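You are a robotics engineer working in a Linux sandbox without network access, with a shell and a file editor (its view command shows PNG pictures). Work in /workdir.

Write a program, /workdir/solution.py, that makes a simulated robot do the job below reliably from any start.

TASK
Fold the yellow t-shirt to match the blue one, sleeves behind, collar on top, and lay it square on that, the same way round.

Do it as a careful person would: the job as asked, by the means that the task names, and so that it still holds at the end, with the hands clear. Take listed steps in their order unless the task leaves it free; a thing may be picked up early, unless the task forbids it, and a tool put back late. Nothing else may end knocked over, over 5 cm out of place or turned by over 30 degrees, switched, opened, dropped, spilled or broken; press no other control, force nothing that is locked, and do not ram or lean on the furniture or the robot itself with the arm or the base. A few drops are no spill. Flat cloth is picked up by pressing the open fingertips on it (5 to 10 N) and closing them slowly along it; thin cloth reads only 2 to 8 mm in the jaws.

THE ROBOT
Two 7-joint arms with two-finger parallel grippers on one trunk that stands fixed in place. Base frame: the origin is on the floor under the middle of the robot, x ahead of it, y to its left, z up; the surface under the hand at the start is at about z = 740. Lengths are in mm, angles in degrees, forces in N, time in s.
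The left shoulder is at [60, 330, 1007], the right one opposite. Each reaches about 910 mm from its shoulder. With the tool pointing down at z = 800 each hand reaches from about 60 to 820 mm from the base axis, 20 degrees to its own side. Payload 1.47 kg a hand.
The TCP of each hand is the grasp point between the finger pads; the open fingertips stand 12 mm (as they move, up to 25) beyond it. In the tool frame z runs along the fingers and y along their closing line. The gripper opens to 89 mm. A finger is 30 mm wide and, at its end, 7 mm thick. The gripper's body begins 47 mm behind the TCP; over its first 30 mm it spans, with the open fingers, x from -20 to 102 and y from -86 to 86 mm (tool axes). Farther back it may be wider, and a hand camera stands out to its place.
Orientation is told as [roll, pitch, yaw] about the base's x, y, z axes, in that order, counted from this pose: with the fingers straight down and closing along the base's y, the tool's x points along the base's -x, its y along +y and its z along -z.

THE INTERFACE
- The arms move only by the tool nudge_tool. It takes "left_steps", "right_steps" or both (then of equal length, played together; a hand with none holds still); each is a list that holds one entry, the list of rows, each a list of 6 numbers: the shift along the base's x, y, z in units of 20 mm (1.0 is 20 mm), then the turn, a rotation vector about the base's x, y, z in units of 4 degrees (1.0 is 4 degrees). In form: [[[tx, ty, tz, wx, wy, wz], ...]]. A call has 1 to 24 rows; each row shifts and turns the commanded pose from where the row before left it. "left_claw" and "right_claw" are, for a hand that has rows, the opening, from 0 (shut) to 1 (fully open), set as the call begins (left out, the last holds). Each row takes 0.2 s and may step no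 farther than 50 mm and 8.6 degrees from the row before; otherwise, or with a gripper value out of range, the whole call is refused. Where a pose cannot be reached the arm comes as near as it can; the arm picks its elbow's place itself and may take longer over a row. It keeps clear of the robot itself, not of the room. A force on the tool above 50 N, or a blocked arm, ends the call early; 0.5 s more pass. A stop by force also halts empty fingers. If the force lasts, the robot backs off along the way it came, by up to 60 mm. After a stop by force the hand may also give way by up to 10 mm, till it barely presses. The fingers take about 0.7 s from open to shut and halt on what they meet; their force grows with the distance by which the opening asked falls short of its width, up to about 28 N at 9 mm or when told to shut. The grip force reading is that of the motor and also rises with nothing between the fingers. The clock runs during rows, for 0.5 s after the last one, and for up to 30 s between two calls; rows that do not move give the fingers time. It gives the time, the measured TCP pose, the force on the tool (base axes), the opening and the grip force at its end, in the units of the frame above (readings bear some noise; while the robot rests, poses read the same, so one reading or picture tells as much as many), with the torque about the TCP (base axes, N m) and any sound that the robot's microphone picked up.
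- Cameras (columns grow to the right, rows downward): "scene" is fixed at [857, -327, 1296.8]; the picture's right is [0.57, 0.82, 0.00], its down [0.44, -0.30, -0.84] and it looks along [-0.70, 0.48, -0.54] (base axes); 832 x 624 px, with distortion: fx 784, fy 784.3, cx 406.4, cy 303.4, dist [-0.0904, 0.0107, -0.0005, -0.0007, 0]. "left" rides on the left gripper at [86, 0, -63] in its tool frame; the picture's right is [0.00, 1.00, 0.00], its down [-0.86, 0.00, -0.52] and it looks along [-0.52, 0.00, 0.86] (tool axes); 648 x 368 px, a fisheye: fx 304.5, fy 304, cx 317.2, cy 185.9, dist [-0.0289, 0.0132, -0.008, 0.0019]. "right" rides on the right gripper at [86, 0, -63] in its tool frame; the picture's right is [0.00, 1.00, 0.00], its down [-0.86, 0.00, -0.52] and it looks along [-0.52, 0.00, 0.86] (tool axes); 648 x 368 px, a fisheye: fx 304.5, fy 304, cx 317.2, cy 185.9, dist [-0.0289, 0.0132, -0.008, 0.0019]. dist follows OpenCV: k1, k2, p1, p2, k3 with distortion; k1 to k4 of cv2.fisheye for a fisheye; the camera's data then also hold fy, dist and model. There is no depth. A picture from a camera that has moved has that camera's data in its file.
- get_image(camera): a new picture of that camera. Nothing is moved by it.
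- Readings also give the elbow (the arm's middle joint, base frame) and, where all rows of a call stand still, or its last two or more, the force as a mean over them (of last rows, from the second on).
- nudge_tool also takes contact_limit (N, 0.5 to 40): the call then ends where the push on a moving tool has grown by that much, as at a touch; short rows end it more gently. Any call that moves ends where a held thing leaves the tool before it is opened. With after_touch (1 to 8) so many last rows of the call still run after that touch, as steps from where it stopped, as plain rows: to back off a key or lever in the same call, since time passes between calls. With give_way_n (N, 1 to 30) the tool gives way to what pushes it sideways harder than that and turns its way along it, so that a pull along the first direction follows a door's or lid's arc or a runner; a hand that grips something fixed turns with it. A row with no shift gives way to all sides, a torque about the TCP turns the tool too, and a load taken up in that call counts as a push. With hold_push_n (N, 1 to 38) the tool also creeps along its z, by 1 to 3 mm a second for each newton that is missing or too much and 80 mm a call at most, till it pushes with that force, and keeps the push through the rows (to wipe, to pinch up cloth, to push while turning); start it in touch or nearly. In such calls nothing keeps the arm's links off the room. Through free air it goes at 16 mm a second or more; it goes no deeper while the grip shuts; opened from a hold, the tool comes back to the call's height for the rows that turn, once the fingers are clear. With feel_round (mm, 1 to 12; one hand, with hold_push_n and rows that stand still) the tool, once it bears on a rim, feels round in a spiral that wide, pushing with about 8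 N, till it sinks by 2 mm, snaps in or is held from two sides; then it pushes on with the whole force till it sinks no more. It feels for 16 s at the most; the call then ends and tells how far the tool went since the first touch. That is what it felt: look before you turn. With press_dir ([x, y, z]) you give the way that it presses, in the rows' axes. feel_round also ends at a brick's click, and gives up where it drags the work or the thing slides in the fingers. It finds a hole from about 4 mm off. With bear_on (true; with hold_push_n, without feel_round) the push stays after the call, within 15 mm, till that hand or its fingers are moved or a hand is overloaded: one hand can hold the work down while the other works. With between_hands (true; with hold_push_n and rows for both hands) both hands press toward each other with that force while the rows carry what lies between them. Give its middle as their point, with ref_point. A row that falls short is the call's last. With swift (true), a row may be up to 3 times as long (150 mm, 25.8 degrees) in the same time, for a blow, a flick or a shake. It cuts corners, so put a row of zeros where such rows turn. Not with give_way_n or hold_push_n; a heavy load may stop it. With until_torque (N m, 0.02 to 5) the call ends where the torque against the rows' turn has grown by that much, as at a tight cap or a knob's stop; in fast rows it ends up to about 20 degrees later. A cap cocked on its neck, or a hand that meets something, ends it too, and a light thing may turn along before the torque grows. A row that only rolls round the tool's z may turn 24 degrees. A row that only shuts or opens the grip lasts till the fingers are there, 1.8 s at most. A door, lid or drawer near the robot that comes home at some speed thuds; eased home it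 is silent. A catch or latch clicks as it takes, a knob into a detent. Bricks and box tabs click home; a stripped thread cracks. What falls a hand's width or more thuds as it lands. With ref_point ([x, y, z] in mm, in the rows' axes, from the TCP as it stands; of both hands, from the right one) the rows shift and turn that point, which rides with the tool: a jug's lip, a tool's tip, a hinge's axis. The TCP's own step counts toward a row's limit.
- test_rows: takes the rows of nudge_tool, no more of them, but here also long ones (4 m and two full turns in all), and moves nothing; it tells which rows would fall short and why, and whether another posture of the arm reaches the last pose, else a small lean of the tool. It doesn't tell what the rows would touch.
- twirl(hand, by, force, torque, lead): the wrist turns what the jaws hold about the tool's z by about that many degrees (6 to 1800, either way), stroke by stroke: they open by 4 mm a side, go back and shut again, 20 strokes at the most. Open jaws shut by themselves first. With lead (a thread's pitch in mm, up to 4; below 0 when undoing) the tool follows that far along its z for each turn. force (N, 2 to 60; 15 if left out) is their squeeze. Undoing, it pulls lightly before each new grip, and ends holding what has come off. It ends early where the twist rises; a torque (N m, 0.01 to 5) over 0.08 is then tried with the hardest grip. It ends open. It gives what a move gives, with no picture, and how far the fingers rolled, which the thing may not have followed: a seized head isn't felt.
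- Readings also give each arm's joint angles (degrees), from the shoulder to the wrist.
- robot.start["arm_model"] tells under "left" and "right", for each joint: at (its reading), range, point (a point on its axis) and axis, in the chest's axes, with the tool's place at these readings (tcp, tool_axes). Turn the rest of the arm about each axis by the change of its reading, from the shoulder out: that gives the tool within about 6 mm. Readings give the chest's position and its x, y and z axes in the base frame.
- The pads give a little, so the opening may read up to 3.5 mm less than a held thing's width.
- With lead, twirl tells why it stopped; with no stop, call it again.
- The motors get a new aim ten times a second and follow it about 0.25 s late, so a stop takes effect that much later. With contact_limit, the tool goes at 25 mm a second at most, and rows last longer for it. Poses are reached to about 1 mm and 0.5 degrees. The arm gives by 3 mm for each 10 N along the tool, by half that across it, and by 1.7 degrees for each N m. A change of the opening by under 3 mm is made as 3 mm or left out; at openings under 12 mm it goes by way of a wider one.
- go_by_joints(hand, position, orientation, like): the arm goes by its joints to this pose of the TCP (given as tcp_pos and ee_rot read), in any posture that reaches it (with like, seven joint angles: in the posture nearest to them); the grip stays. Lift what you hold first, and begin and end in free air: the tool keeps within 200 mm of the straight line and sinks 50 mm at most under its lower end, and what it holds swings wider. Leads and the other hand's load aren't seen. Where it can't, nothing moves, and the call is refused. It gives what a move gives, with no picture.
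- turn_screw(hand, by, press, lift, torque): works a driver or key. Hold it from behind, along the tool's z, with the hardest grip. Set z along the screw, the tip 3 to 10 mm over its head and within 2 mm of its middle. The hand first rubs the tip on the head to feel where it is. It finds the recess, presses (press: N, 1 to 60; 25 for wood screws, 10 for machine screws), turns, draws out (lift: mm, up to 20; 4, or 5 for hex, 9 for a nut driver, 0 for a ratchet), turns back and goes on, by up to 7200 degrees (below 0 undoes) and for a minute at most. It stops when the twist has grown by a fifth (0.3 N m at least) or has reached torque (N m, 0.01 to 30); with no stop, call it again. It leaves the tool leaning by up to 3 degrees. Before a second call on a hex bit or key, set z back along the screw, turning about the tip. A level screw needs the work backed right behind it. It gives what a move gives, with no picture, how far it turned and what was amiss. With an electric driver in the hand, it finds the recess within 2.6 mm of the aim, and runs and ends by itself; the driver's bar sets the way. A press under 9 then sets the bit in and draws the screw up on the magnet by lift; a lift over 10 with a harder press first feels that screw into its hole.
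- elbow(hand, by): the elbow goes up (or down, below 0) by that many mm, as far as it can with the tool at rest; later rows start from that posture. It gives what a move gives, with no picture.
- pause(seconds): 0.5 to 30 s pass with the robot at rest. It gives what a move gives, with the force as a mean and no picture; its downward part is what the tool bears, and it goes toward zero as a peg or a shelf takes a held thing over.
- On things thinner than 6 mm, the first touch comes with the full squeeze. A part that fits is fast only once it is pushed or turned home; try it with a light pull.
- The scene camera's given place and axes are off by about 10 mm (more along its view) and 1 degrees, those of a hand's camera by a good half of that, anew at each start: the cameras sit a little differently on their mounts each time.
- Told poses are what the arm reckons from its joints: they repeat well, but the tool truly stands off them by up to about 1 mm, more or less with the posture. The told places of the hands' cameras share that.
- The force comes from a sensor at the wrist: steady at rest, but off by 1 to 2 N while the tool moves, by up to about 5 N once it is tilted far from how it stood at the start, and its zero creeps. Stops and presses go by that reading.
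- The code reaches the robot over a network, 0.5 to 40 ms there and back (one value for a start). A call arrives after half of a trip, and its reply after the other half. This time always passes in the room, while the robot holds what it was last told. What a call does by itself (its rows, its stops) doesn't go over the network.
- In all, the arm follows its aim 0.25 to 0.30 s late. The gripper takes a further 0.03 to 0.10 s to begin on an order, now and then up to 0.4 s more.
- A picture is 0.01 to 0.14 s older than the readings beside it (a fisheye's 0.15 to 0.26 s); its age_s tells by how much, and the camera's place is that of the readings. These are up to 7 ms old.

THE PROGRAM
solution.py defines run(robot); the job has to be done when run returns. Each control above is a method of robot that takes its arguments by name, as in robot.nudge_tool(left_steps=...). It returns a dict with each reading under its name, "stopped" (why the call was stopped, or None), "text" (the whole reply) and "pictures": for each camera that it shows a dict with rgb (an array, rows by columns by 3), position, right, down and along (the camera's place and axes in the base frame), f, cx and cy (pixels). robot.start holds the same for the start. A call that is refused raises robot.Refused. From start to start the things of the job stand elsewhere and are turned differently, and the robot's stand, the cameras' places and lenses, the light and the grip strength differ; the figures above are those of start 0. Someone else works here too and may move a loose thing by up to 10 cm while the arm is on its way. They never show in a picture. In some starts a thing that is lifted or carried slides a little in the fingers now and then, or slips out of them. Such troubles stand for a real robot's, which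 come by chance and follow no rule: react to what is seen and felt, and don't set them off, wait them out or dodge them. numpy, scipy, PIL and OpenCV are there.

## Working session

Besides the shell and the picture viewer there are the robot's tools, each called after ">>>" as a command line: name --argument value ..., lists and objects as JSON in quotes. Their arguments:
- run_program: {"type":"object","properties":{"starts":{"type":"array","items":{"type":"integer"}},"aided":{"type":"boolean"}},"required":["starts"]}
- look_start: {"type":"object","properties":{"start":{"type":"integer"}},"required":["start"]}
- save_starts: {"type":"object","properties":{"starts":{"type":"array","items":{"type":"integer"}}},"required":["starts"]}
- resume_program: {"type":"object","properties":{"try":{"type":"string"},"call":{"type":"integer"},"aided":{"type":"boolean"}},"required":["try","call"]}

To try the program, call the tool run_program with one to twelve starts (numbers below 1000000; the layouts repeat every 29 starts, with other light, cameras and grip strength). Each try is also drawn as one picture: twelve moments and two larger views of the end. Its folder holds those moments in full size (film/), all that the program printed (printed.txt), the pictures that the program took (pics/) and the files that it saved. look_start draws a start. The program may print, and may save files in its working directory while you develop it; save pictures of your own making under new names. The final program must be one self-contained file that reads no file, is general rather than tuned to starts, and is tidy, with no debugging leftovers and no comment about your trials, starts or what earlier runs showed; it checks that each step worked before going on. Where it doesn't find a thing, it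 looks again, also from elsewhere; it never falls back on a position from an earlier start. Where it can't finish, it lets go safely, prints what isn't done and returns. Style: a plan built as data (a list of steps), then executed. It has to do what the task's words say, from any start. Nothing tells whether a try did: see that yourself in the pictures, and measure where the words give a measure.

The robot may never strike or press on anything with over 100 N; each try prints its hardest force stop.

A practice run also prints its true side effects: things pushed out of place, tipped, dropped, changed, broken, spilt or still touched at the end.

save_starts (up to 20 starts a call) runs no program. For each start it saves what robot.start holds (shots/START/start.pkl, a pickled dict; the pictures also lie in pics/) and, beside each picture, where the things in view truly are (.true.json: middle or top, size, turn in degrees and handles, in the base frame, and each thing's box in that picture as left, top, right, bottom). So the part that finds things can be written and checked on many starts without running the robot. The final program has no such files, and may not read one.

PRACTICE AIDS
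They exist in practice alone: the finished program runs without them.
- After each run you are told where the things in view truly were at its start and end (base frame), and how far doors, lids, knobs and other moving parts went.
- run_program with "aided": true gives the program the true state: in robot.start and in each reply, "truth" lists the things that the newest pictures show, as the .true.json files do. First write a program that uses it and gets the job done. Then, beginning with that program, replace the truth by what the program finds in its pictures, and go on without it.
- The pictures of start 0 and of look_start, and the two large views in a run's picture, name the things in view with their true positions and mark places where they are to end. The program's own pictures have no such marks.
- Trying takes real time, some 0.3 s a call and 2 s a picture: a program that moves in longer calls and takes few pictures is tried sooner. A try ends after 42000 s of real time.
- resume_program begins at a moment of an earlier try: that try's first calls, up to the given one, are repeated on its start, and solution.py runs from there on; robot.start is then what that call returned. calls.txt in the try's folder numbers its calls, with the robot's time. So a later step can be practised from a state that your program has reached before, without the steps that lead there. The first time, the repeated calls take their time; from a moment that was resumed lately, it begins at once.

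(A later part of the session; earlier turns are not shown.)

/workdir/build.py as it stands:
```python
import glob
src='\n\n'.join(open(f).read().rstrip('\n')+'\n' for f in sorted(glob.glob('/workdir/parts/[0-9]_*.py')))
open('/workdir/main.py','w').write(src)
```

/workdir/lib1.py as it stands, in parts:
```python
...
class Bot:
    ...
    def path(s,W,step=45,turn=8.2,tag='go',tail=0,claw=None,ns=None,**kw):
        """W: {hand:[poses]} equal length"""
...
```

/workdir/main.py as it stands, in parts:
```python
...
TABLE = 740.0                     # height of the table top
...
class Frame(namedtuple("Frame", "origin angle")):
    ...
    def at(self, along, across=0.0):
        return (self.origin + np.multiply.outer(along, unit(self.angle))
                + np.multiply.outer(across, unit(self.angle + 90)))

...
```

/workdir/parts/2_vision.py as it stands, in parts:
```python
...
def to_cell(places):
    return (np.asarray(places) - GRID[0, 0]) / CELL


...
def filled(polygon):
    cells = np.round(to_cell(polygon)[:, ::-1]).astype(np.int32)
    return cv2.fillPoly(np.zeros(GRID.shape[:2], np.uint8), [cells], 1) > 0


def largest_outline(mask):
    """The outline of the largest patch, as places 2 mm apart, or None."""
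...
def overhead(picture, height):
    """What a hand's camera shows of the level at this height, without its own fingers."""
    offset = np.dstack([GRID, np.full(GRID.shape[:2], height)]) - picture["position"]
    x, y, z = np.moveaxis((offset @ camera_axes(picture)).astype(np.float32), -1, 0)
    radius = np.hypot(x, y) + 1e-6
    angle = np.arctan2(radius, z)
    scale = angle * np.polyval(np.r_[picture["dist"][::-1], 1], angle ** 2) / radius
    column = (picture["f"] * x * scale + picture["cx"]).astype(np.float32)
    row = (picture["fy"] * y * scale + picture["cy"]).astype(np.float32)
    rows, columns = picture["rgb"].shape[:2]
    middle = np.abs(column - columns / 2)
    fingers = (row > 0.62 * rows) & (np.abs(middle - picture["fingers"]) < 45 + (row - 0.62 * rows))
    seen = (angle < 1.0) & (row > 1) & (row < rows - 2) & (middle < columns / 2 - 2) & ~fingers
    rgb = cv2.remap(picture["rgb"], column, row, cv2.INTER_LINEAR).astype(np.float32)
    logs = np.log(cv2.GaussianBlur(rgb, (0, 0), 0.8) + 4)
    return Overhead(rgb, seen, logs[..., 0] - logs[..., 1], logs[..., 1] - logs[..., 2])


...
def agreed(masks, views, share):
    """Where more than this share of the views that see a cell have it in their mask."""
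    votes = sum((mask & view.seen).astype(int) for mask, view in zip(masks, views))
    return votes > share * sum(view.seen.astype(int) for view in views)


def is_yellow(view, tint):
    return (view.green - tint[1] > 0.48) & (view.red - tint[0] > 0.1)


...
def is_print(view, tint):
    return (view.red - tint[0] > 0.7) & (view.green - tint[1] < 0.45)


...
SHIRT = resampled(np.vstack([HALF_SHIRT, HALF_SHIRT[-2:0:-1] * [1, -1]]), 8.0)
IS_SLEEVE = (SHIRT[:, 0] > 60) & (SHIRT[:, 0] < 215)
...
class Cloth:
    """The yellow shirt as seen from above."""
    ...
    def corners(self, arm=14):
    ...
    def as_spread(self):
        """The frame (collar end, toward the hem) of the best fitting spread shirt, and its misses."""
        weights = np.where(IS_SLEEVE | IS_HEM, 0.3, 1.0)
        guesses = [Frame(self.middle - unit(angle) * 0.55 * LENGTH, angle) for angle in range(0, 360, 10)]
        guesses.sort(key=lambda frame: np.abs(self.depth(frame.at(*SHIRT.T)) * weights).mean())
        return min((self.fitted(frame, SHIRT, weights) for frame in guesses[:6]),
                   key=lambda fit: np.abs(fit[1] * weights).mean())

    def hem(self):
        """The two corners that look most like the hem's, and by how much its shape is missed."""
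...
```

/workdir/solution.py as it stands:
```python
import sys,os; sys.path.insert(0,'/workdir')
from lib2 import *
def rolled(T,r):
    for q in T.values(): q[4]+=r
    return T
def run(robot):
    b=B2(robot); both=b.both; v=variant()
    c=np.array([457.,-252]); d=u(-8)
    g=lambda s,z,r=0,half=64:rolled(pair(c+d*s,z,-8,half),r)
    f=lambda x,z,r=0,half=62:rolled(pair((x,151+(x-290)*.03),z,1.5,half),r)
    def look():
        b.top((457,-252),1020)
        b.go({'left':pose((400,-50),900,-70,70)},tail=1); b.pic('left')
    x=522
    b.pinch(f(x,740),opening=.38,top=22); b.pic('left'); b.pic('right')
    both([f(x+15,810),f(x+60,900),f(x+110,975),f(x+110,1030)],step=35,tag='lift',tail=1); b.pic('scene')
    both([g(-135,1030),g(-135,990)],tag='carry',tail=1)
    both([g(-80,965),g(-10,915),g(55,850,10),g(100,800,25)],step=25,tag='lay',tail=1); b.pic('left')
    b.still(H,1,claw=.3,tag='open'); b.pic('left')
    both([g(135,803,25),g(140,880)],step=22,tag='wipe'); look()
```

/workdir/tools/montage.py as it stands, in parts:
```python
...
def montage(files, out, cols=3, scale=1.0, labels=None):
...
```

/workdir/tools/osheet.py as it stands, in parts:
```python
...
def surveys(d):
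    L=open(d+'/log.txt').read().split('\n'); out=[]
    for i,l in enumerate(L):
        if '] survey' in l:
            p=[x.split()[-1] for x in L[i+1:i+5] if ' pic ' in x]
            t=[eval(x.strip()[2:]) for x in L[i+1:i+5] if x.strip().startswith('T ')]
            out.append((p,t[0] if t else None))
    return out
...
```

```bash
cd /workdir && cat lib1.py && cat runs/006_start9/log.txt | cut -c1-220 | head -80
```

```text
import numpy as np, cv2, time, json, os
from scipy.spatial.transform import Rotation as Rot
H=('left','right'); SH={'left':np.array([60,330,1007.]),'right':np.array([60,-330,1007.])}
TIP=24.5; TZ=740.
OTHER={'left':'right','right':'left'}
def u(a): a=np.radians(a); return np.array([np.cos(a),np.sin(a)])
def ang(v): return np.degrees(np.arctan2(v[1],v[0]))
def wrap(a): return (a+180)%360-180
def pose(xy,z,phi,lean=0,extra=(0,0)):
    return np.r_[xy[0],xy[1],z,phi,u(phi)*lean+np.array(extra)]
def rot(q): return (Rot.from_rotvec([q[5],-q[4],0],degrees=True)*Rot.from_euler('z',q[3],degrees=True)).as_matrix()@np.diag([1.,-1,-1])
def tcp(q): return q[:3]-TIP*rot(q)[:,2]
def stretch(h,q):
    z=rot(q)[:,2]; d=q[:3]-271.3*z-SH[h]; a=d@z; p=np.linalg.norm(d-a*z)
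    return np.hypot(a,p-76)
def az(h,xy): return ang(np.asarray(xy[:2])-SH[h][:2])
def reachable(h,q,lim=625):
    q=q.copy(); r=u(az(h,q)); tgt=r*100; l0=q[4:].copy()
    for t in np.linspace(0,1,41):
        q[4:]=l0+(tgt-l0)*t
        if stretch(h,q)<lim: break
    return q
def pinch_pose(h,xy,phi,z=TZ,lean=0):
    a=az(h,xy); phi=a+(phi-a+90)%180-90
    best=None
    for dphi in range(0,91,10):
        f=phi+np.clip(a-phi,-dphi,dphi)
        for l in range(lean,51,5):
            q=pose(xy,z+14.7*np.sin(np.radians(l)),f,l)
            if stretch(h,q)<630: return q
    return q
class Bot:
    def __init__(s,robot):
        s.r=robot; s.last=robot.start; s.t0=time.time(); s.f=open('log.txt','a'); s.tr=None; s.n=0
        s.phi={}
        for h in H:
            q=s.q(h,0); a=az(h,q); j=s.last[h+'_joint angles'][6]
            est=a+(j if h=='left' else -j)
            s.phi[h]=est+wrap(q[3]-est)
        s.upd(robot.start)
    def say(s,*a): print(*a,file=s.f,flush=True)
    def R(s,h): return Rot.from_euler('xyz',s.last[h+'_ee_rot'],degrees=True).as_matrix()@np.diag([-1.,1,-1])
    def q(s,h,ref=None):
        R=s.R(h); z=R[:,2]; t=np.degrees(np.arccos(np.clip(-z[2],-1,1))); l=z[:2]/(np.hypot(*z[:2])+1e-9)*t
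        x=Rot.from_rotvec([l[1],-l[0],0],degrees=True).inv().apply(R[:,0])
        ref=s.phi[h] if ref is None else ref
        return np.r_[np.array(s.last[h+'_tcp_pos'])+TIP*z,ref+wrap(ang(x)-ref),l]
    def upd(s,r):
        for t in r.get('truth',[]) or []:
            if 'yellow' in t['name']:
                s.tr=t; s.say('      T',{k:t[k] for k in('own_corners','neck','lies_open','top_z')})
    def log(s,tag):
        l=s.last
        s.say(f"#{s.n} [{time.time()-s.t0:5.0f} sim {l['clock']:5.1f}] {tag}",*[f"| {h[0]} {np.round(s.q(h)).astype(int).tolist()} F{l[h+'_ft_force']} M{l[h+'_moment'][:2]} w{l[h+'_grip_width']}" for h in H],l['stopped'] or '',*[k+': '+str(v) for k,v in l.items() if 'reach' in k or 'sound' in k or 'clear' in k])
    def call(s,tag='',**kw):
        s.n+=1; s.last=s.r.nudge_tool(**kw); s.log(tag); return s.last
    def path(s,W,step=45,turn=8.2,tag='go',tail=0,claw=None,ns=None,**kw):
        """W: {hand:[poses]} equal length"""
        if kw.get('swift') and step==45: step,turn=110,20
        cur={h:s.q(h) for h in W}; rows={h:[] for h in W}; ph={h:[] for h in W}
        for k in range(len(next(iter(W.values())))):
            n=ns[k] if ns else 1
            while True:
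                seg={}
                for h in W:
                    Q=[cur[h]+(W[h][k]-cur[h])*i/n for i in range(n+1)]
                    P=np.array([tcp(q) for q in Q]); Rs=Rot.from_matrix([rot(q) for q in Q])
                    seg[h]=(np.diff(P,axis=0),(Rs[1:]*Rs[:-1].inv()).as_rotvec(degrees=True),[q[3] for q in Q[1:]])
                if all(np.linalg.norm(a,axis=1).max()<=step and np.linalg.norm(b,axis=1).max()<=turn for a,b,_ in seg.values()) and n>=max(abs(W[h][k][3]-cur[h][3]) for h in W)/turn*0.5: break
                n+=1
            for h in W:
                rows[h]+=np.c_[seg[h][0]/20,seg[h][1]/4].tolist(); ph[h]+=seg[h][2]; cur[h]=W[h][k]
        for h in W: rows[h]+=[[0]*6]*tail; ph[h]+=[ph[h][-1]]*tail
        N=len(next(iter(rows.values())))
        for h,v in (claw or {}).items(): kw[h+'_claw']=v
        for i in range(0,N,24):
            for h in W: s.phi[h]=ph[h][min(i+24,N)-1]
            s.call(tag,**{h+'_steps':[r[i:i+24]] for h,r in rows.items()},**kw)
            if s.last['stopped']: break
        return s.last
    def go(s,T,**kw): return s.path({h:[q] for h,q in T.items()},**kw)
    def still(s,hands,n=1,claw=None,tag='still',**kw):
        return s.call(tag,**{h+'_steps':[[[0]*6]*n] for h in hands},**({h+'_claw':claw for h in hands} if claw is not None else {}),**kw)
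    def pause(s,t): s.n+=1; s.last=s.r.pause(seconds=t); s.log('pause')
    def pic(s,c):
        s.n+=1; r=s.r.get_image(camera=c); s.say(f'#{s.n} pic',c,sorted(os.listdir('pics'))[-1]); s.upd(r)
        return r['pictures'][c]
    def up(s,q,dz): q=q.copy(); q[2]+=dz; return q
    def pinch(s,T,opening=0.45,force=7,above=45,direct=True):
        s.path({h:[s.up(q,130),s.up(q,above)] for h,q in T.items()},claw={h:opening for h in T},tag='over')
        s.go({h:s.up(q,4) for h,q in T.items()},step=12,contact_limit=4,tag='touch')
        s.still(T,1,hold_push_n=force,press_dir=[0,0,-1],tag='press')
        s.still(T,2,claw=0,hold_push_n=force,press_dir=[0,0,-1],tag='shut')
    def release(s,hands,opening=0.5):
        s.still(hands,1,claw=opening,tag='open')
        s.go({h:s.up(s.q(h),90) for h in hands},tag='clear')
    def survey(s,c=(560,170)):
        s.go({'left':pose((c[0],c[1]+230),1170,-90,55),'right':pose((c[0],c[1]-230),1170,90,55)},claw={'left':1,'right':1},tag='survey')
        return s.pic('left'),s.pic('right')
      T {'own_corners': [[517.0, 75.0, 741.0], [472.0, 124.0, 741.0], [443.0, 155.0, 745.0], [578.0, 20.0, 741.0]], 'neck': [474.0, 190.0, 741.0], 'lies_open': 0.24, 'top_z': 813.0}
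#1 [    3 sim   3.4] survey | l [560, 400, 1169, -90, 0, -55] F[-0.4, 0.1, -0.1] w88.7 | r [560, -61, 1170, 90, 0, 55] F[-0.5, 0.5, 0.6] w88.7 
#2 pic left 002_left.png
      T {'own_corners': [[517.0, 75.0, 741.0], [472.0, 124.0, 741.0], [443.0, 155.0, 745.0], [578.0, 20.0, 741.0]], 'neck': [474.0, 190.0, 741.0], 'lies_open': 0.24, 'top_z': 813.0}
#3 pic right 003_right.png
      T {'own_corners': [[517.0, 75.0, 741.0], [472.0, 124.0, 741.0], [443.0, 155.0, 745.0], [578.0, 20.0, 741.0]], 'neck': [474.0, 190.0, 741.0], 'lies_open': 0.24, 'top_z': 813.0}
#4 [   10 sim   7.1] over | l [477, 173, 809, -59, 18, -30] F[0.1, 0.4, 0.1] w40.5 | r [564, 31, 810, 121, -18, 30] F[0.1, -0.1, 0.3] w40.5 
#5 [   80 sim  10.8] touch | l [478, 172, 753, -59, 18, -30] F[-0.3, 0.5, 1.2] w40.5 | r [564, 30, 752, 121, -18, 30] F[-0.6, 0.8, 1.5] w40.5 
#6 [  107 sim  11.6] press | l [478, 172, 752, -59, 18, -30] F[-0.7, 0.1, 3.4] w40.5 | r [564, 31, 751, 121, -18, 30] F[-0.8, 0.2, 3.6] w40.5 
#7 [  204 sim  14.2] shut | l [478, 172, 752, -59, 18, -30] F[-1.3, 0.4, 7.2] w3.6 | r [565, 31, 751, 121, -18, 30] F[1.0, 1.0, 6.2] w6.5 
#8 [  316 sim  17.4] lift | l [560, 233, 1248, -90, 0, -54] F[-0.1, -0.1, -0.2] w3.2 | r [558, 66, 1245, 90, 0, 55] F[-0.1, 0.3, 0.1] w6.1 
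#9 pic scene 011_scene.png
      T {'own_corners': [[559.0, 20.0, 992.0], [561.0, 200.0, 915.0], [582.0, 234.0, 1055.0], [558.0, 50.0, 1229.0]], 'neck': [562.0, 244.0, 1230.0], 'lies_open': 0.13, 'top_z': 1276.0}
#10 [  382 sim  19.5] stretch | l [560, 259, 1248, -90, 2, -53] F[-0.3, -2.0, -0.5] w3.2 | r [558, 41, 1246, 90, -1, 55] F[0.0, 3.0, 0.3] w6.1 stopped in row 4 (right hand): the force on the tool changed by as much as wa
span 212.08996921277836
#11 pic scene 013_scene.png
      T {'own_corners': [[535.0, 18.0, 990.0], [556.0, 227.0, 916.0], [574.0, 250.0, 1053.0], [557.0, 26.0, 1229.0]], 'neck': [562.0, 268.0, 1229.0], 'lies_open': 0.12, 'top_z': 1273.0}
#12 pic left 014_left.png
      T {'own_corners': [[535.0, 18.0, 990.0], [556.0, 228.0, 916.0], [572.0, 249.0, 1053.0], [557.0, 26.0, 1229.0]], 'neck': [562.0, 268.0, 1229.0], 'lies_open': 0.12, 'top_z': 1273.0}
#13 [  523 sim  23.6] lay | l [330, 256, 764, -90, 1, -20] F[0.0, -1.5, 0.3] w3.2 | r [331, 44, 766, 90, 0, 20] F[0.7, 2.8, 0.3] w6.1 
#14 [  562 sim  25.0] open | l [331, 257, 764, -90, 1, -20] F[0.0, 0.3, 0.0] w44.5 | r [331, 43, 766, 90, 0, 20] F[-0.3, 0.5, 0.3] w44.8 
#15 [  582 sim  26.0] clear | l [331, 257, 854, -90, 1, -20] F[-0.2, 0.6, 0.0] w44.5 | r [331, 43, 855, 90, 0, 20] F[-0.1, 0.2, 0.4] w44.8 
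#16 [  585 sim  28.9] survey | l [560, 400, 1170, -90, 0, -55] F[-0.2, 0.4, -0.1] w88.7 | r [561, -59, 1170, 90, 0, 55] F[-0.5, 0.6, 0.6] w88.7 
#17 pic left 020_left.png
      T {'own_corners': [[544.0, -8.0, 742.0], [580.0, 231.0, 744.0], [481.0, 262.0, 751.0], [329.0, 12.0, 741.0]], 'neck': [348.0, 255.0, 754.0], 'lies_open': 0.47, 'top_z': 791.0}
#18 pic right 021_right.png
      T {'own_corners': [[544.0, -8.0, 742.0], [580.0, 231.0, 744.0], [481.0, 262.0, 751.0], [329.0, 12.0, 741.0]], 'neck': [348.0, 255.0, 754.0], 'lies_open': 0.47, 'top_z': 791.0}
#19 [  593 sim  34.5] over | l [471, 247, 809, 59, 18, 30] F[0.0, 1.0, 0.0] w40.5 | r [338, 28, 808, 59, 18, 30] F[0.0, 0.3, 0.5] w40.1 
#20 [  636 sim  37.4] touch | l [472, 246, 753, 59, 18, 30] F[0.0, 1.0, 2.1] w40.5 | r [337, 28, 752, 59, 18, 30] F[-0.2, 0.6, 1.0] w40.1 
#21 [  668 sim  38.1] press | l [472, 246, 753, 59, 18, 30] F[0.1, 1.1, 4.0] w40.5 | r [337, 28, 750, 59, 18, 30] F[-0.1, 0.3, 2.4] w40.1 
#22 [  765 sim  40.3] shut | l [472, 247, 752, 59, 18, 30] F[-1.0, 0.9, 7.9] w4.4 | r [338, 29, 751, 59, 18, 30] F[0.4, 0.1, 7.4] w7.2 
#23 [ 1043 sim  46.8] lift | l [556, 276, 1232, -83, 1, -51] F[-0.2, 0.1, -0.4] w3.6 | r [549, 22, 1230, 89, 1, 54] F[-0.4, 1.0, 0.6] w6.8 
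#24 [ 1078 sim  47.5] lift | l [561, 277, 1247, -90, 0, -55] F[-0.7, -0.4, -0.3] w3.6 | r [559, 20, 1247, 90, 0, 55] F[-0.5, 0.5, 0.3] w6.8 
#25 pic scene 031_scene.png
      T {'own_corners': [[580.0, 156.0, 1018.0], [639.0, 279.0, 1151.0], [563.0, 252.0, 1254.0], [560.0, 4.0, 1231.0]], 'neck': [519.0, 224.0, 1167.0], 'lies_open': 0.16, 'top_z': 1272.0}
#26 [ 1219 sim  51.8] stretch | l [560, 357, 1249, -90, 8, -48] F[-0.2, -2.0, -0.3] w3.2 | r [559, -58, 1248, 90, 0, 55] F[-0.2, 2.9, 0.6] w6.8 stopped in row 9 (left hand): the force on the tool changed by as much as wa
span 409.67194191395043
#27 pic scene 033_scene.png
      T {'own_corners': [[570.0, -19.0, 980.0], [576.0, 269.0, 978.0], [561.0, 327.0, 1259.0], [560.0, -74.0, 1232.0]], 'neck': [548.0, 177.0, 1255.0], 'lies_open': 0.16, 'top_z': 1273.0}
#28 pic left 034_left.png
      T {'own_corners': [[570.0, -19.0, 980.0], [576.0, 272.0, 980.0], [561.0, 327.0, 1259.0], [560.0, -74.0, 1232.0]], 'neck': [548.0, 177.0, 1255.0], 'lies_open': 0.16, 'top_z': 1273.0}
#29 [ 1329 sim  55.9] lay | l [329, 355, 764, -90, 0, -20] F[-0.2, -2.4, -0.1] w3.2 | r [330, -55, 765, 90, 0, 20] F[-0.1, 3.2, 0.3] w6.8 
#30 [ 1348 sim  57.1] open | l [330, 356, 765, -90, 0, -20] F[-0.2, 0.3, -0.1] w44.5 | r [331, -56, 765, 90, 0, 20] F[-0.2, 0.3, 0.4] w44.8 
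#31 [ 1357 sim  58.1] clear | l [330, 356, 855, -90, 0, -20] F[-0.1, 0.3, -0.1] w44.5 | r [331, -55, 856, 90, 0, 20] F[0.0, 0.6, 0.1] w44.8 
#32 [ 1359 sim  60.5] survey | l [560, 400, 1171, -90, -1, -55] F[-0.9, -0.4, 0.0] w88.3 | r [559, -60, 1171, 90, 0, 55] F[0.0, 0.1, 0.8] w88.7 
#33 pic left 040_left.png
      T {'own_corners': [[582.0, -50.0, 745.0], [569.0, 256.0, 742.0], [325.0, 300.0, 763.0], [348.0, -81.0, 741.0]], 'neck': [305.0, 155.0, 765.0], 'lies_open': 0.65, 'top_z': 782.0}
#34 pic right 041_right.png
      T {'own_corners': [[582.0, -50.0, 745.0], [569.0, 256.0, 742.0], [325.0, 300.0, 763.0], [348.0, -81.0, 741.0]], 'neck': [305.0, 155.0, 765.0], 'lies_open': 0.65, 'top_z': 782.0}
#35 [ 1364 sim  63.2] over | l [555, 245, 802, -87, 0, -10] F[-0.1, 0.2, 0.5] w40.1 | r [568, -39, 801, 93, -1, 10] F[-0.3, 0.3, 0.3] w40.5 
#36 [ 1384 sim  66.0] touch | l [555, 245, 746, -87, 1, -10] F[-0.1, 0.6, -0.2] w40.1 | r [568, -39, 746, 93, -1, 10] F[-0.1, 0.4, 0.1] w40.5 
#37 [ 1396 sim  66.8] press | l [556, 245, 744, -87, 1, -10] F[-0.3, 0.4, 2.3] w40.5 | r [568, -39, 744, 93, -1, 10] F[0.2, 0.7, 0.4] w40.5 
#38 [ 1427 sim  68.4] shut | l [556, 245, 745, -87, 1, -10] F[-1.7, 0.2, 6.6] w3.6 | r [569, -39, 744, 92, -1, 10] F[-1.8, 0.5, 7.2] w4.0 
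#39 [ 1481 sim  71.4] lift | l [559, 291, 1246, -90, 0, -55] F[-0.4, -1.6, -0.6] w3.6 | r [559, 9, 1245, 90, 0, 55] F[-0.1, 1.9, 0.4] w4.0 
#40 pic scene 049_scene.png
      T {'own_corners': [[560.0, -5.0, 1242.0], [560.0, 298.0, 1243.0], [497.0, 345.0, 931.0], [572.0, -52.0, 947.0]], 'neck': [569.0, 159.0, 865.0], 'lies_open': 0.13, 'top_z': 1276.0}
#41 [ 1504 sim  72.9] stretch | l [560, 303, 1246, -90, 2, -54] F[-0.6, -3.2, -0.4] w3.6 | r [558, -1, 1247, 90, 0, 55] F[-0.4, 3.7, 0.9] w4.0 stopped in row 3 (right hand): the force on the tool changed by as much as wa
span 298.7375293774588
#42 pic scene 051_scene.png
      T {'own_corners': [[559.0, -14.0, 1244.0], [560.0, 310.0, 1243.0], [537.0, 350.0, 926.0], [581.0, -31.0, 936.0]], 'neck': [585.0, 156.0, 864.0], 'lies_open': 0.12, 'top_z': 1271.0}
#43 pic left 052_left.png
      T {'own_corners': [[559.0, -14.0, 1244.0], [560.0, 310.0, 1243.0], [542.0, 349.0, 926.0], [581.0, -31.0, 936.0]], 'neck': [589.0, 155.0, 864.0], 'lies_open': 0.12, 'top_z': 1271.0}
#44 [ 1575 sim  77.1] lay | l [329, 300, 766, -90, 0, -19] F[0.3, -0.6, -0.1] w3.6 | r [330, -1, 764, 90, 0, 20] F[-0.5, 1.9, 0.1] w4.0 
#45 [ 1589 sim  78.3] open | l [330, 300, 765, -90, 0, -19] F[0.1, 0.8, 0.0] w44.5 | r [331, -1, 764, 90, 0, 20] F[-0.2, 0.5, 0.5] w44.1 
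#46 [ 1595 sim  79.5] clear | l [330, 300, 856, -90, 0, -19] F[-0.5, -0.1, 0.0] w44.5 | r [331, -1, 854, 90, 0, 20] F[-0.2, 0.5, 0.6] w44.1 
#47 [ 1597 sim  82.0] survey | l [561, 401, 1170, -90, 0, -55] F[0.2, -0.2, -0.1] w88.7 | r [560, -60, 1170, 90, 0, 55] F[-0.4, 0.2, 0.8] w88.7 
#48 pic left 058_left.png
      T {'own_corners': [[327.0, 1.0, 755.0], [319.0, 307.0, 758.0], [549.0, 300.0, 741.0], [551.0, -2.0, 741.0]], 'neck': [706.0, 169.0, 742.0], 'lies_open': 0.81, 'top_z': 777.0}
#49 pic right 059_right.png
      T {'own_corners': [[327.0, 1.0, 755.0], [319.0, 307.0, 758.0], [549.0, 300.0, 741.0], [551.0, -2.0, 741.0]], 'neck': [706.0, 169.0, 742.0], 'lies_open': 0.81, 'top_z': 777.0}
```

```bash
cd /workdir && cat runs/008_start9/solution.py runs/009_start9/solution.py runs/010_start9/solution.py; cat runs/006_start9/solution.py; cat tools/cam.py tools/montage.py; cat runs/006_start9/calls.txt | head -12
```

```text
import sys,os; sys.path.insert(0,'/workdir')
from lib2 import *
def run(robot):
    b=B2(robot); b.home()
    # wipe hem
    P=lambda x,z:{'left':pose((x,265),z,-90,10),'right':pose((x,45),z,90,10)}
    W=[P(385,880),P(385,790),P(385,754)]
    b.path({h:[w[h] for w in W] for h in H},claw={h:.3 for h in H},tag='over')
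    W=[P(275,752),P(265,800),P(300,900)]
    b.path({h:[w[h] for w in W] for h in H},step=22,tag='wipe')
    b.top()
    # left flap, one hand
    b.go({'right':pose((330,-60),930,55,65),'left':pose((520,320),950,0)},tag='cam',tail=1)
    g=pose((520,298),740,2)
    b.pinch({'left':g}); b.pic('right')
    b.path({'left':[pose((520,280),790,2),pose((521,245),815,2)]},step=22,tag='raise'); b.pic('right')
    b.path({'left':[pose((522,215),790,2),pose((522,200),760,2)]},step=22,tag='lower'); b.pic('right')
    b.still(['left'],1,claw=.35,tag='open'); b.pic('right')
    b.path({'left':[pose((523,160),762,2),pose((523,150),860,2)]},step=22,tag='wipe'); b.pic('right')
    b.top()
    # right flap, two hands
    b.path({'left':[pose((400,250),1000,-60),pose((320,12),900,-0)],'right':[pose((600,-150),1000,30),pose((575,5),900,0)]},tag='near')
    b.pinch({'left':pose((320,8),740,2),'right':pose((575,8),740,2)})
    f=lambda w,z:{'left':pose((320,8+w*1.15),z,2),'right':pose((575,8+w*1.2),z,2)}
    W=[f(18,778),f(48,792),f(78,778),f(93,758)]
    b.path({h:[w[h] for w in W] for h in H},step=22,tag='fold'); b.pic('scene')
    b.still(H,1,claw=.35,tag='open')
    W=[f(125,760),f(130,880)]
    b.path({h:[w[h] for w in W] for h in H},step=22,tag='wipe')
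    b.path({'left':[pose((380,330),1000,-30)],'right':[pose((600,-100),1000,30)]},tag='apart')
    b.top()
import sys,os; sys.path.insert(0,'/workdir')
from lib2 import *
def run(robot):
    b=B2(robot); b.home()
    def both(W,**k): b.path({h:[w[h] for w in W] for h in W[0]},**k)
    P=lambda x,z:{'left':pose((x,265),z,-90,10),'right':pose((x,45),z,90,10)}
    both([P(385,880),P(385,790),P(385,754)],claw={h:.3 for h in H},tag='over')
    both([P(275,752),P(265,800),P(300,900)],step=22,tag='wipe')
    # right flap
    b.path({'left':[pose((400,250),1000,-60),pose((320,12),900,-0)],'right':[pose((600,-150),1000,30),pose((575,5),900,0)]},tag='near')
    b.pinch({'left':pose((310,8),740,2),'right':pose((575,8),740,2)},top=10)
    f=lambda w,z:{'left':pose((310,8+w*1.15),z,2),'right':pose((575,8+w*1.25),z,2)}
    both([f(18,778),f(48,792),f(78,778),f(93,758)],step=22,tag='fold')
    b.still(H,1,claw=.35,tag='open')
    both([f(122,760),f(125,850)],step=22,tag='wipe')
    b.path({'left':[pose((330,300),930,0),pose((570,400),950,0),pose((570,330),900,0)],'right':[pose((575,0),900,0),pose((380,0),950,20),pose((310,280),900,0)]},tag='swap')
    b.pinch({'right':pose((305,303),740,2),'left':pose((568,318),740,2)},top=10)
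    f=lambda w,z:{'right':pose((305,303-w*1.15),z,2),'left':pose((570,318-w*1.25),z,2)}
    both([f(18,778),f(48,792),f(78,778),f(93,758)],step=22,tag='fold')
    b.still(H,1,claw=.35,tag='open')
    both([f(122,760),f(125,850)],step=22,tag='wipe')
    b.path({'left':[pose((570,350),1000,-30)],'right':[pose((400,-50),1000,30)]},tag='apart')
    b.top()
    # collar over, one hand
    b.go({'right':pose((400,-130),930,70,65),'left':pose((690,172),950,-90)},tag='cam',tail=1)
    b.pinch({'left':pose((698,172),740,-88)},top=10); b.pic('right')
    f=lambda x,z:pose((x,160+(x-300)*.03),z,-88)
    b.path({'left':[f(670,800),f(600,880),f(500,920)]},step=30,tag='raise'); b.pic('right')
    b.path({'left':[f(400,885),f(330,820),f(295,772)]},step=30,tag='lower'); b.pic('right')
    b.still(['left'],1,claw=.35,tag='open')
    b.path({'left':[f(262,772),f(260,860)]},step=22,tag='wipe'); b.pic('right')
    b.top((420,160),1050)
    # carry by fold end
    b.go({'left':pose((520,420),1000,0),'right':pose((505,165),950,90)},tag='near')
    b.pinch({'right':pose((495,165),740,92)},opening=.45,top=30)
    b.go({'left':pose((420,380),950,-80,70)},tag='cam')
    b.path({'right':[pose((480,165),830,92),pose((420,162),960,92),pose((420,150),1040,92)]},step=30,tag='lift'); b.pic('left')
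    c=np.array([457.,-252]); d=u(-8)
    f=lambda s,z:pose(c+d*s,z,-98)
    b.path({'right':[pose((520,-50),1040,0),f(170,1030)],'left':[pose((450,200),950,-80,70),pose((430,50),930,-85,70)]},tag='turn',tail=2); b.pic('left')
    b.path({'right':[f(120,1000),f(20,930)]},step=25,tag='lay'); b.pic('left')
    b.path({'right':[f(-60,850),f(-100,800)]},step=25,tag='lay'); b.pic('left')
    b.still(['right'],1,claw=.45,tag='open'); b.pic('left')
    b.path({'right':[f(-140,802),f(-145,900)]},step=22,tag='wipe'); b.pic('left')
    b.go({'right':pose((400,-252),1020,0,31)},claw={'right':1},tail=1); b.pic('right')
import sys,os; sys.path.insert(0,'/workdir')
from lib2 import *
def pair(c,z,psi,half,lean=35):
    n=u(psi+90); c=np.array(c,float); z=z+14.7*np.sin(np.radians(lean))
    return {'left':pose(c+n*half,z,psi-90,lean),'right':pose(c-n*half,z,psi+90,lean)}
def run(robot):
    b=B2(robot)
    def both(W,**k): b.path({h:[w[h] for w in W] for h in W[0]},**k)
    f=lambda x,z:pair((x,151+(x-290)*.03),z,1.5,58)
    b.pinch(f(290,740),top=10)
    both([f(315,800),f(400,875),f(490,895),f(590,865),f(650,810),f(678,765)],step=35,tag='half'); b.pic('scene'); b.pic('left')
    b.still(H,1,claw=.45,tag='open')
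    both([f(678,750)],tag='down')
    for i in range(3):
        b.still(H,3,hold_push_n=7,press_dir=[0,0,-1],tag='press')
        if min(b.last[h+'_ft_force'][2] for h in H)>2.5: break
    b.pic('left')
    b.still(H,2,claw=0,hold_push_n=7,press_dir=[0,0,-1],tag='shut'); b.pic('left')
    both([f(660,810),f(580,910),f(490,990),f(480,1030)],step=35,tag='lift'); b.pic('scene')
    c=np.array([457.,-252]); d=u(-8)
    g=lambda s,z:pair(c+d*s,z,-8,58)
    both([g(125,1030)],tag='carry',tail=1); b.pic('scene')
    both([g(110,985),g(40,925),g(-40,850),g(-78,795)],step=25,tag='lay'); b.pic('scene')
    b.still(H,1,claw=.35,tag='open')
    both([g(-115,795),g(-120,880)],step=22,tag='wipe')
    b.top((457,-252),1020)
    b.go({'left':pose((400,-50),900,-70,70)},tail=1); b.pic('left')
    # again
    b.pinch(g(-78,778),opening=.45,top=12)
    both([g(-60,840),g(20,940),g(105,1010),g(125,1030)],step=35,tag='lift',tail=1); b.pic('scene')
    both([g(110,985),g(40,925),g(-40,850),g(-78,795)],step=25,tag='lay')
    b.still(H,1,claw=.35,tag='open')
    both([g(-115,795),g(-120,880)],step=22,tag='wipe')
    b.top((457,-252),1020)
import sys,os; sys.path.insert(0,'/workdir')
from lib1 import *
def park(b,h): return pose((420,480 if h=='left' else -330),1050,-40 if h=='left' else 40,20)
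def hang_and_lay(b,h,look=True,end=None,L=600):
    o=OTHER[h]; q=b.q(h)
    sg=1 if h=='left' else -1
    top=reachable(h,pose((600,130),1380,az(h,(600,130)),60))
    eye=pose((480,130-sg*430),1130,az(o,(560,130))*0+sg*80,100)
    mid=reachable(h,b.up(q,200))
    b.path({h:[mid,top],o:[b.q(o)*0.5+eye*0.5,eye]},tag='hang',tail=3)
    b.pic(o); b.pic('scene')
    low=min(c[2] for c in b.tr['own_corners']); L=top[2]-low
    b.say('hang length',L)
    s=np.array([720,330.]) if h=='right' else np.array([700,-20.]); e=np.array([350,-20.]) if h=='right' else np.array([350,400.])
    if h=='right': s=np.array([600,300.])
    d=(e-s)/np.linalg.norm(e-s)
    e=s+d*min(np.linalg.norm(e-s),L)
    b.path({h:[reachable(h,pose(s,TZ+L,az(h,s),30)),reachable(h,pose(e,TZ+40,az(h,e),15))],o:[park(b,o)]*2},tag='lay')
    b.release([h])
def two(b,A,B,W=None,fling=False,inset=18):
    A,B=np.array(A[:2]),np.array(B[:2]); c=np.array(b.tr['centre'][:2])
    A=A+(c-A)/np.linalg.norm(c-A)*inset; B=B+(c-B)/np.linalg.norm(c-B)*inset
    if A[1]<B[1]: A,B=B,A
    if np.linalg.norm(A-B)<110: return one(b,'left',A,1)
    e=ang(B-A); d=np.linalg.norm(B-A); ln=35 if d<260 else 10
    b.pinch({'left':pinch_pose('left',A,e,lean=ln),'right':pinch_pose('right',B,e,lean=ln)},above=60)
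    m=np.array([560,150.])
    def both(m,z,d,l=40): return {'left':reachable('left',pose(m+[0,d/2],z,-90,l)),'right':reachable('right',pose(m-[0,d/2],z,90,l))}
    T=both(m,1250,d,55)
    b.path({h:[reachable(h,b.up(b.q(h),150)),T[h]] for h in H},tag='lift')
    b.pic('scene')
    b.go(both(m,1250,d+400,55),step=10,contact_limit=3,tag='stretch')
    d=np.linalg.norm(b.q('left')[:3]-b.q('right')[:3])-5; b.say('span',d)
    b.pic('scene'); b.pic('left')
    if fling:
        P=[both(np.array([380,150]),1200,d),both(np.array([680,150]),1150,d),both(np.array([600,150]),950,d),both(np.array([380,150]),800,d)]
        b.go(P[0]); b.path({h:[p[h] for p in P[1:]] for h in H},swift=True,step=145,turn=25,tag='fling')
        b.go(both(np.array([330,150]),TZ+25,d,20))
    else:
        P=[both(np.array([730,150]),1200,d),both(np.array([330,150]),TZ+25,d,20)]
        b.path({h:[p[h] for p in P] for h in H},tag='lay')
    b.release(H)
def one(b,h,P,inset=18,above=45):
    P=np.array(P[:2]); c=np.array(b.tr['centre'][:2])
    if inset: P=P+(c-P)/np.linalg.norm(c-P)*inset
    b.go({OTHER[h]:park(b,OTHER[h])},swift=True)
    b.pinch({h:pinch_pose(h,P,ang(c-P)+90 if inset else 0)},above=above)
    hang_and_lay(b,h)
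def run(robot):
    b=Bot(robot); st=int(os.getcwd().split('start')[-1]); v=[0,1,9,11,22,26].index(st)
    b.survey()
    oc=lambda: b.tr['own_corners']
    if v==0:
        one(b,'right',oc()[3]); b.survey(); one(b,'left',oc()[0] if oc()[0][1]>oc()[1][1] else oc()[1]); b.survey(); two(b,oc()[0],oc()[1]); b.survey()
    if v==1:
        one(b,'left',b.tr['centre'],0,80); b.survey(); b.pause(2); b.pause(2); one(b,'left',oc()[0]); b.survey(); two(b,oc()[0],oc()[1]); b.survey()
    if v==2:
        two(b,b.tr['neck'],oc()[3]); b.survey(); two(b,oc()[2],oc()[3]); b.survey(); two(b,oc()[0],oc()[1]); b.survey()
    if v==3:
        two(b,b.tr['neck'],oc()[3],fling=True); b.survey(); two(b,oc()[2],oc()[3],fling=True); b.survey(); two(b,oc()[0],oc()[1],fling=True); b.survey()
    if v==4:
        one(b,'left',b.tr['neck']); b.survey(); two(b,oc()[0],oc()[1]); b.survey(); two(b,oc()[0],oc()[1]); b.survey()
    if v==5:
        one(b,'right',oc()[3]); b.survey(); two(b,oc()[2],oc()[3]); b.survey(); two(b,oc()[0],oc()[1]); b.survey()
import numpy as np, cv2, json, pickle
def project(cam, P):
    P=np.asarray(P,float)
    d=P-np.asarray(cam['position'])
    x=d@np.asarray(cam['right']); y=d@np.asarray(cam['down']); z=d@np.asarray(cam['along'])
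    k=cam['dist']
    if cam['model']=='fisheye':
        r=np.hypot(x,y)+1e-9; t=np.arctan2(r,z); t2=t*t
        s=t*(1+t2*(k[0]+t2*(k[1]+t2*(k[2]+t2*k[3]))))/r
        u,v=x*s,y*s; ok=t<1.25
    else:
        zz=np.maximum(z,1e-6); a,b=x/zz,y/zz; r2=a*a+b*b
        s=1+r2*(k[0]+r2*(k[1]+r2*k[4]))
        u=a*s+2*k[2]*a*b+k[3]*(r2+2*a*a); v=b*s+k[2]*(r2+2*b*b)+2*k[3]*a*b; ok=(z>1)&(r2<1)
    return np.stack([cam['f']*u+cam['cx'],cam['fy']*v+cam['cy']],-1),ok
def ortho(cam,z=740,xr=(100,1100),yr=(-800,800),res=2.0,rgb=None):
    xs=np.arange(xr[1],xr[0],-res); ys=np.arange(yr[1],yr[0],-res)
    X,Y=np.meshgrid(xs,ys,indexing='ij')
    uv,ok=project(cam,np.stack([X,Y,np.full_like(X,z)],-1))
    uv[~ok]=-10
    rgb=cam['rgb'] if rgb is None else rgb
    return cv2.remap(rgb,uv[...,0].astype('f4'),uv[...,1].astype('f4'),cv2.INTER_LINEAR)
def load(png):
    c=json.load(open(png[:-4]+'.json')); c['rgb']=cv2.imread(png)[...,::-1].copy(); return c
def grid(im,xr=(100,1100),yr=(-800,800),res=2.0,step=100):
    im=im.copy()
    for x in range(int(np.ceil(xr[0]/step))*step,xr[1],step):
        r=int((xr[1]-x)/res); cv2.line(im,(0,r),(8,r),(255,255,255),1); cv2.putText(im,str(x),(10,r+4),0,0.35,(255,255,255),1)
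        for y in range(int(np.ceil(yr[0]/step))*step,yr[1],step):
            cv2.circle(im,(int((yr[1]-y)/res),r),1,(255,255,255),-1)
    for y in range(int(np.ceil(yr[0]/step))*step,yr[1],step):
        c=int((yr[1]-y)/res); cv2.putText(im,str(y),(c-12,im.shape[0]-4),0,0.35,(255,255,255),1)
    return im
import sys, cv2, numpy as np
def montage(files, out, cols=3, scale=1.0, labels=None):
    ims=[]
    for i,f in enumerate(files):
        im=cv2.imread(f) if isinstance(f,str) else f.copy()
        if scale!=1: im=cv2.resize(im,None,fx=scale,fy=scale,interpolation=cv2.INTER_AREA if scale<1 else cv2.INTER_CUBIC)
        lab=labels[i] if labels else (f[-30:] if isinstance(f,str) else str(i))
        cv2.putText(im,lab,(4,14),cv2.FONT_HERSHEY_SIMPLEX,0.45,(0,0,0),3); cv2.putText(im,lab,(4,14),cv2.FONT_HERSHEY_SIMPLEX,0.45,(255,255,255),1)
        ims.append(im)
    h=max(i.shape[0] for i in ims); w=max(i.shape[1] for i in ims)
    rows=(len(ims)+cols-1)//cols
    M=np.zeros((rows*h,cols*w,3),np.uint8)
    for k,im in enumerate(ims):
        M[(k//cols)*h:(k//cols)*h+im.shape[0],(k%cols)*w:(k%cols)*w+im.shape[1]]=im
    cv2.imwrite(out,M)
if __name__=='__main__':
    montage(sys.argv[4:],sys.argv[1],int(sys.argv[2]),float(sys.argv[3]))
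1 3.4 s nudge_tool
2 3.4 s get_image
3 3.5 s get_image
4 7.1 s nudge_tool
5 10.8 s nudge_tool
6 11.6 s nudge_tool
7 14.2 s nudge_tool
8 17.4 s nudge_tool
9 17.4 s get_image
10 19.5 s nudge_tool
11 19.5 s get_image
12 19.6 s get_image
```

```bash
cd /workdir && cat tools/osheet.py; python3 tools/osheet.py 2>&1 | tail -3; ls runs/006_*/pics | head -150 | tr '\n' ' '
```

```text
import sys,glob,os,re; sys.path.insert(0,'/workdir/tools')
from montage import montage; from cam import *
def surveys(d):
    L=open(d+'/log.txt').read().split('\n'); out=[]
    for i,l in enumerate(L):
        if '] survey' in l:
            p=[x.split()[-1] for x in L[i+1:i+5] if ' pic ' in x]
            t=[eval(x.strip()[2:]) for x in L[i+1:i+5] if x.strip().startswith('T ')]
            out.append((p,t[0] if t else None))
    return out
if __name__=='__main__':
    ims=[];Ls=[]; xr=(220,860); yr=(-180,500); res=1.6
    for d in sys.argv[2:]:
        for p,t in surveys(d)[1:]:
            im=ortho(load(d+'/pics/'+p[1]),745,xr,yr,res)[...,::-1].copy()
            if t:
                for k,c in zip('HHSSN',t['own_corners']+[t['neck']]):
                    q=(int((yr[1]-c[1])/res),int((xr[1]-c[0])/res)); cv2.circle(im,q,3,(0,0,255),-1); cv2.putText(im,k,(q[0]+3,q[1]),0,0.5,(255,255,255),1)
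            ims.append(im); Ls.append(d.split('/')[-1]+' '+p[1])
    montage(ims,sys.argv[1],3 if len(ims)<=9 else 4,1,Ls)
    montage(ims,sys.argv[1],3 if len(ims)<=9 else 4,1,Ls)
                ~~~~~~~~^^^
IndexError: list index out of range
runs/006_start0/pics: 000_left.json 000_left.png 000_right.json 000_right.png 000_scene.json 000_scene.png 002_left.json 002_left.png 003_right.json 003_right.png 013_left.json 013_left.png 014_scene.json 014_scene.png 020_left.json 020_left.png 021_right.json 021_right.png 031_right.json 031_right.png 032_scene.json 032_scene.png 039_left.json 039_left.png 040_right.json 040_right.png 047_scene.json 047_scene.png 049_scene.json 049_scene.png 050_left.json 050_left.png 058_left.json 058_left.png 059_right.json 059_right.png  runs/006_start1/pics: 000_left.json 000_left.png 000_right.json 000_right.png 000_scene.json 000_scene.png 002_left.json 002_left.png 003_right.json 003_right.png 012_right.json 012_right.png 013_scene.json 013_scene.png 019_left.json 019_left.png 020_right.json 020_right.png 033_right.json 033_right.png 034_scene.json 034_scene.png 042_left.json 042_left.png 043_right.json 043_right.png 050_scene.json 050_scene.png 052_scene.json 052_scene.png 053_left.json 053_left.png 059_left.json 059_left.png 060_right.json 060_right.png  runs/006_start11/pics: 000_left.json 000_left.png 000_right.json 000_right.png 000_scene.json 000_scene.png 002_left.json 002_left.png 003_right.json 003_right.png 011_scene.json 011_scene.png 013_scene.json 013_scene.png 014_left.json 014_left.png 022_left.json 022_left.png 023_right.json 023_right.png 032_scene.json 032_scene.png 034_scene.json 034_scene.png 035_left.json 035_left.png 043_left.json 043_left.png 044_right.json 044_right.png 052_scene.json 052_scene.png 054_scene.json 054_scene.png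 055_left.json 055_left.png 063_left.json 063_left.png 064_right.json 064_right.png  runs/006_start22/pics: 000_left.json 000_left.png 000_right.json 000_right.png 000_scene.json 000_scene.png 002_left.json 002_left.png 003_right.json 003_right.png 012_right.json 012_right.png 013_scene.json 013_scene.png 020_left.json 020_left.png 021_right.json 021_right.png 030_right.json 030_right.png 031_scene.json 031_scene.png 039_left.json 039_left.png 040_right.json 040_right.png 049_right.json 049_right.png 050_scene.json 050_scene.png 058_left.json 
```

```bash
cd /workdir && python3 tools/osheet.py view/s.jpg runs/006_start9 runs/006_start11 runs/006_start22 runs/006_start26
```

```text
(no output)
```

View /workdir/view/s.jpg

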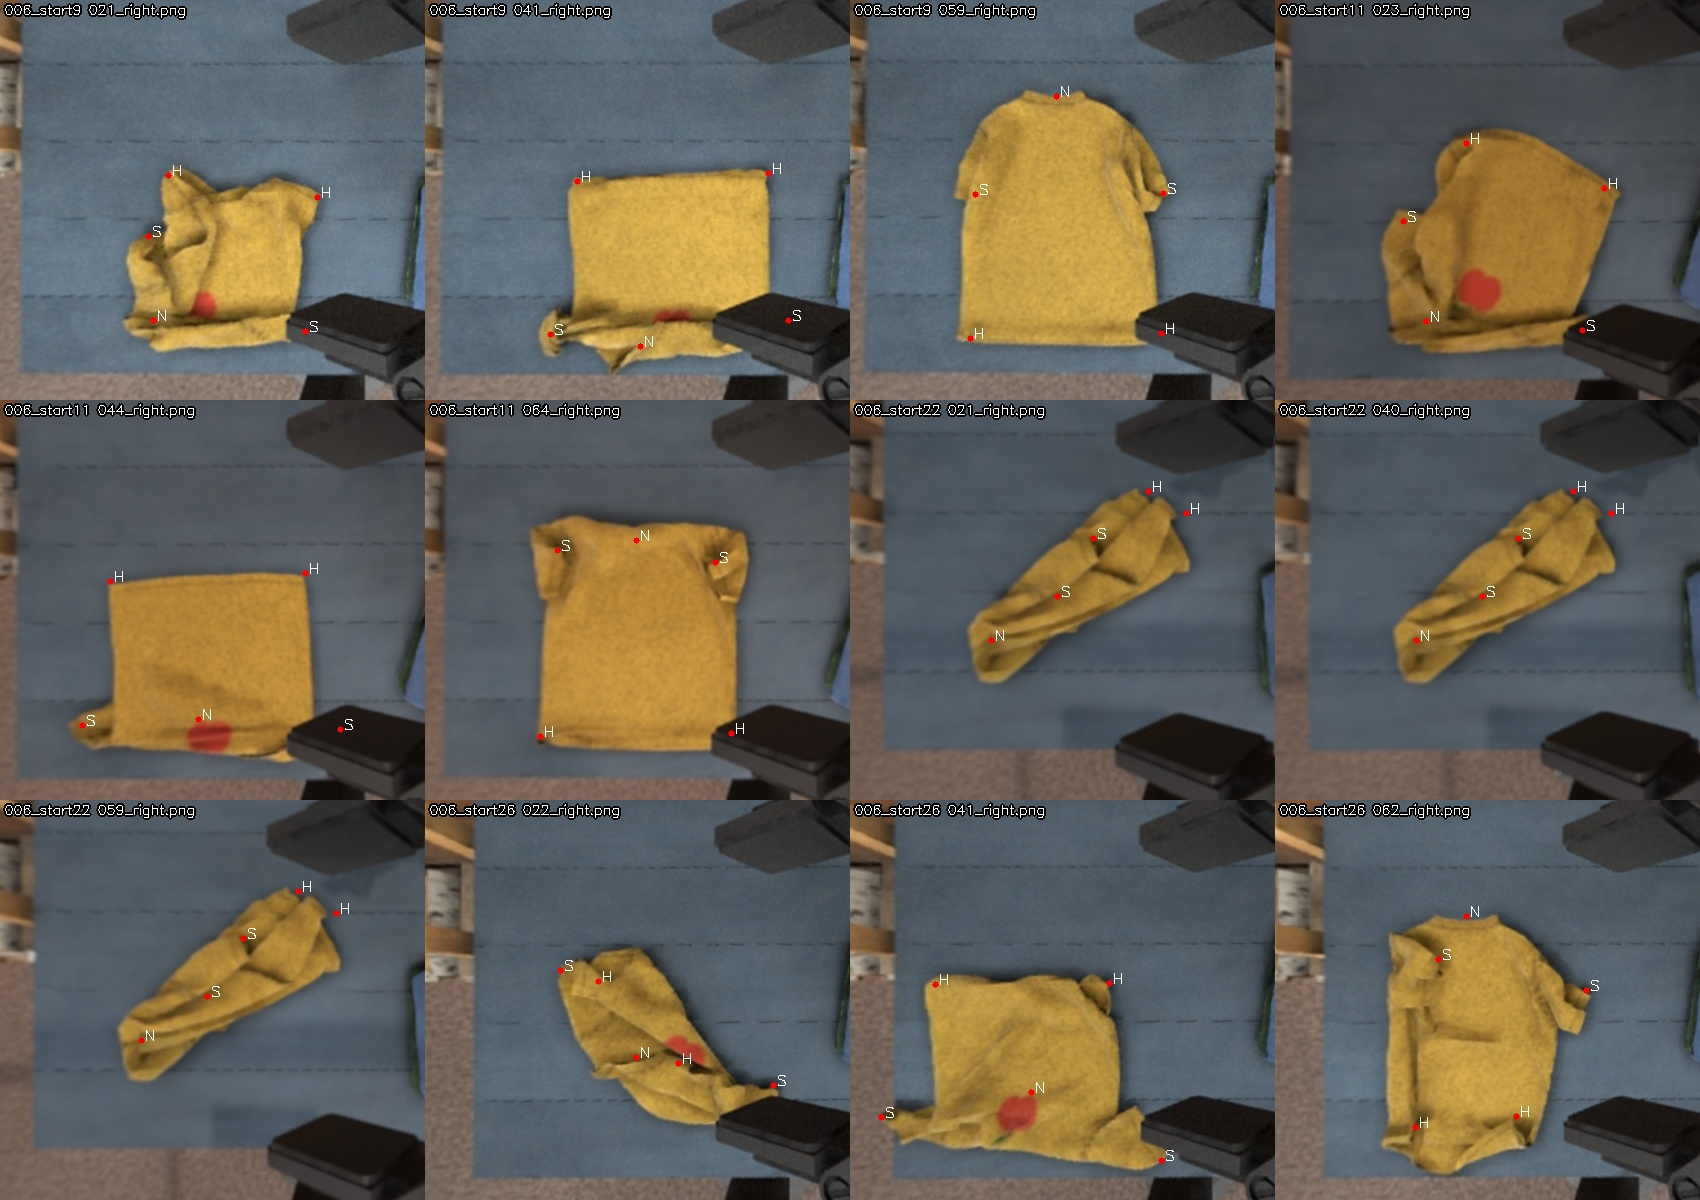

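```bash
cd /workdir && python3 - <<'E'
import re
s=open('parts/2_vision.py').read()
s=s.replace('''    fingers = (row > 0.62 * rows) & (np.abs(middle - picture["fingers"]) < 45 + (row - 0.62 * rows))
''','''    below = row - 0.62 * rows
    fingers = (below > 0) & (middle > 85 - 0.1 * below) & (middle < 170 + 1.2 * below)
''').replace('without its own fingers','without its open fingers')
open('parts/2_vision.py','w').write(s)
E
python3 build.py
cat > exp/t_cloth.py <<'E'
import sys,glob,json,time; sys.path[:0]=['/workdir','/workdir/tools']
from main import *; import cam; from montage import montage; from osheet import surveys
def load(f):
    p=cam.load(f); p['hand']='left' if 'left' in f else 'right'; p['position']=np.array(p['position']); p['dist']=np.array(p['dist']); return p
def px(p): return tuple(np.round(to_cell(p)[::-1]).astype(int).tolist())
ims=[];L=[]
for d in ('runs/006_start9','runs/006_start11','runs/006_start26'):
    for fs,t in surveys(d):
        P=[load(d+'/pics/'+f) for f in fs]; V=[overhead(p,TABLE+5) for p in P]
        core=filled(np.array([(600,-150),(850,-150),(850,450),(600,450)]))
        T=[np.median(np.c_[v.red[v.seen&core],v.green[v.seen&core]],0) for v in V]
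        tab=filled(np.array([(260,-500),(900,-500),(900,440),(260,440)]))
        m=agreed([is_yellow(v,t)|is_print(v,t) for v,t in zip(V,T)],V,.9)&tab
        t0=time.time(); c=Cloth(largest_outline(m),agreed([is_print(v,t) for v,t in zip(V,T)],V,.4))
        f,ms=c.as_spread(); h,hm=c.hem()
        im=(V[1].rgb*(0.5+.5*V[1].seen[...,None])).astype('u1').copy()
        for q in c.outline[::2]: cv2.circle(im,px(q),0,(255,255,255))
        for q in f.at(*SHIRT.T): cv2.circle(im,px(q),1,(255,0,255),-1)
        for k in c.corners(): cv2.circle(im,px(k.place),4,(0,255,0),1)
        if h: cv2.line(im,px(h[0].place),px(h[1].place),(255,0,0),1)
        ims.append(im[60:480,340:800][::-1,::-1,::-1].copy()); L.append(f'A{c.area/100:.0f} up{int(c.face_up)} hem {hm:.1f} fit {np.abs(ms).mean():.1f} {np.abs(ms[~IS_SLEEVE]).max():.0f} t{time.time()-t0:.1f}')
montage(ims,'view/s.jpg',4,1,L)
E
python3 exp/t_cloth.py
```

```text
(no output)
```

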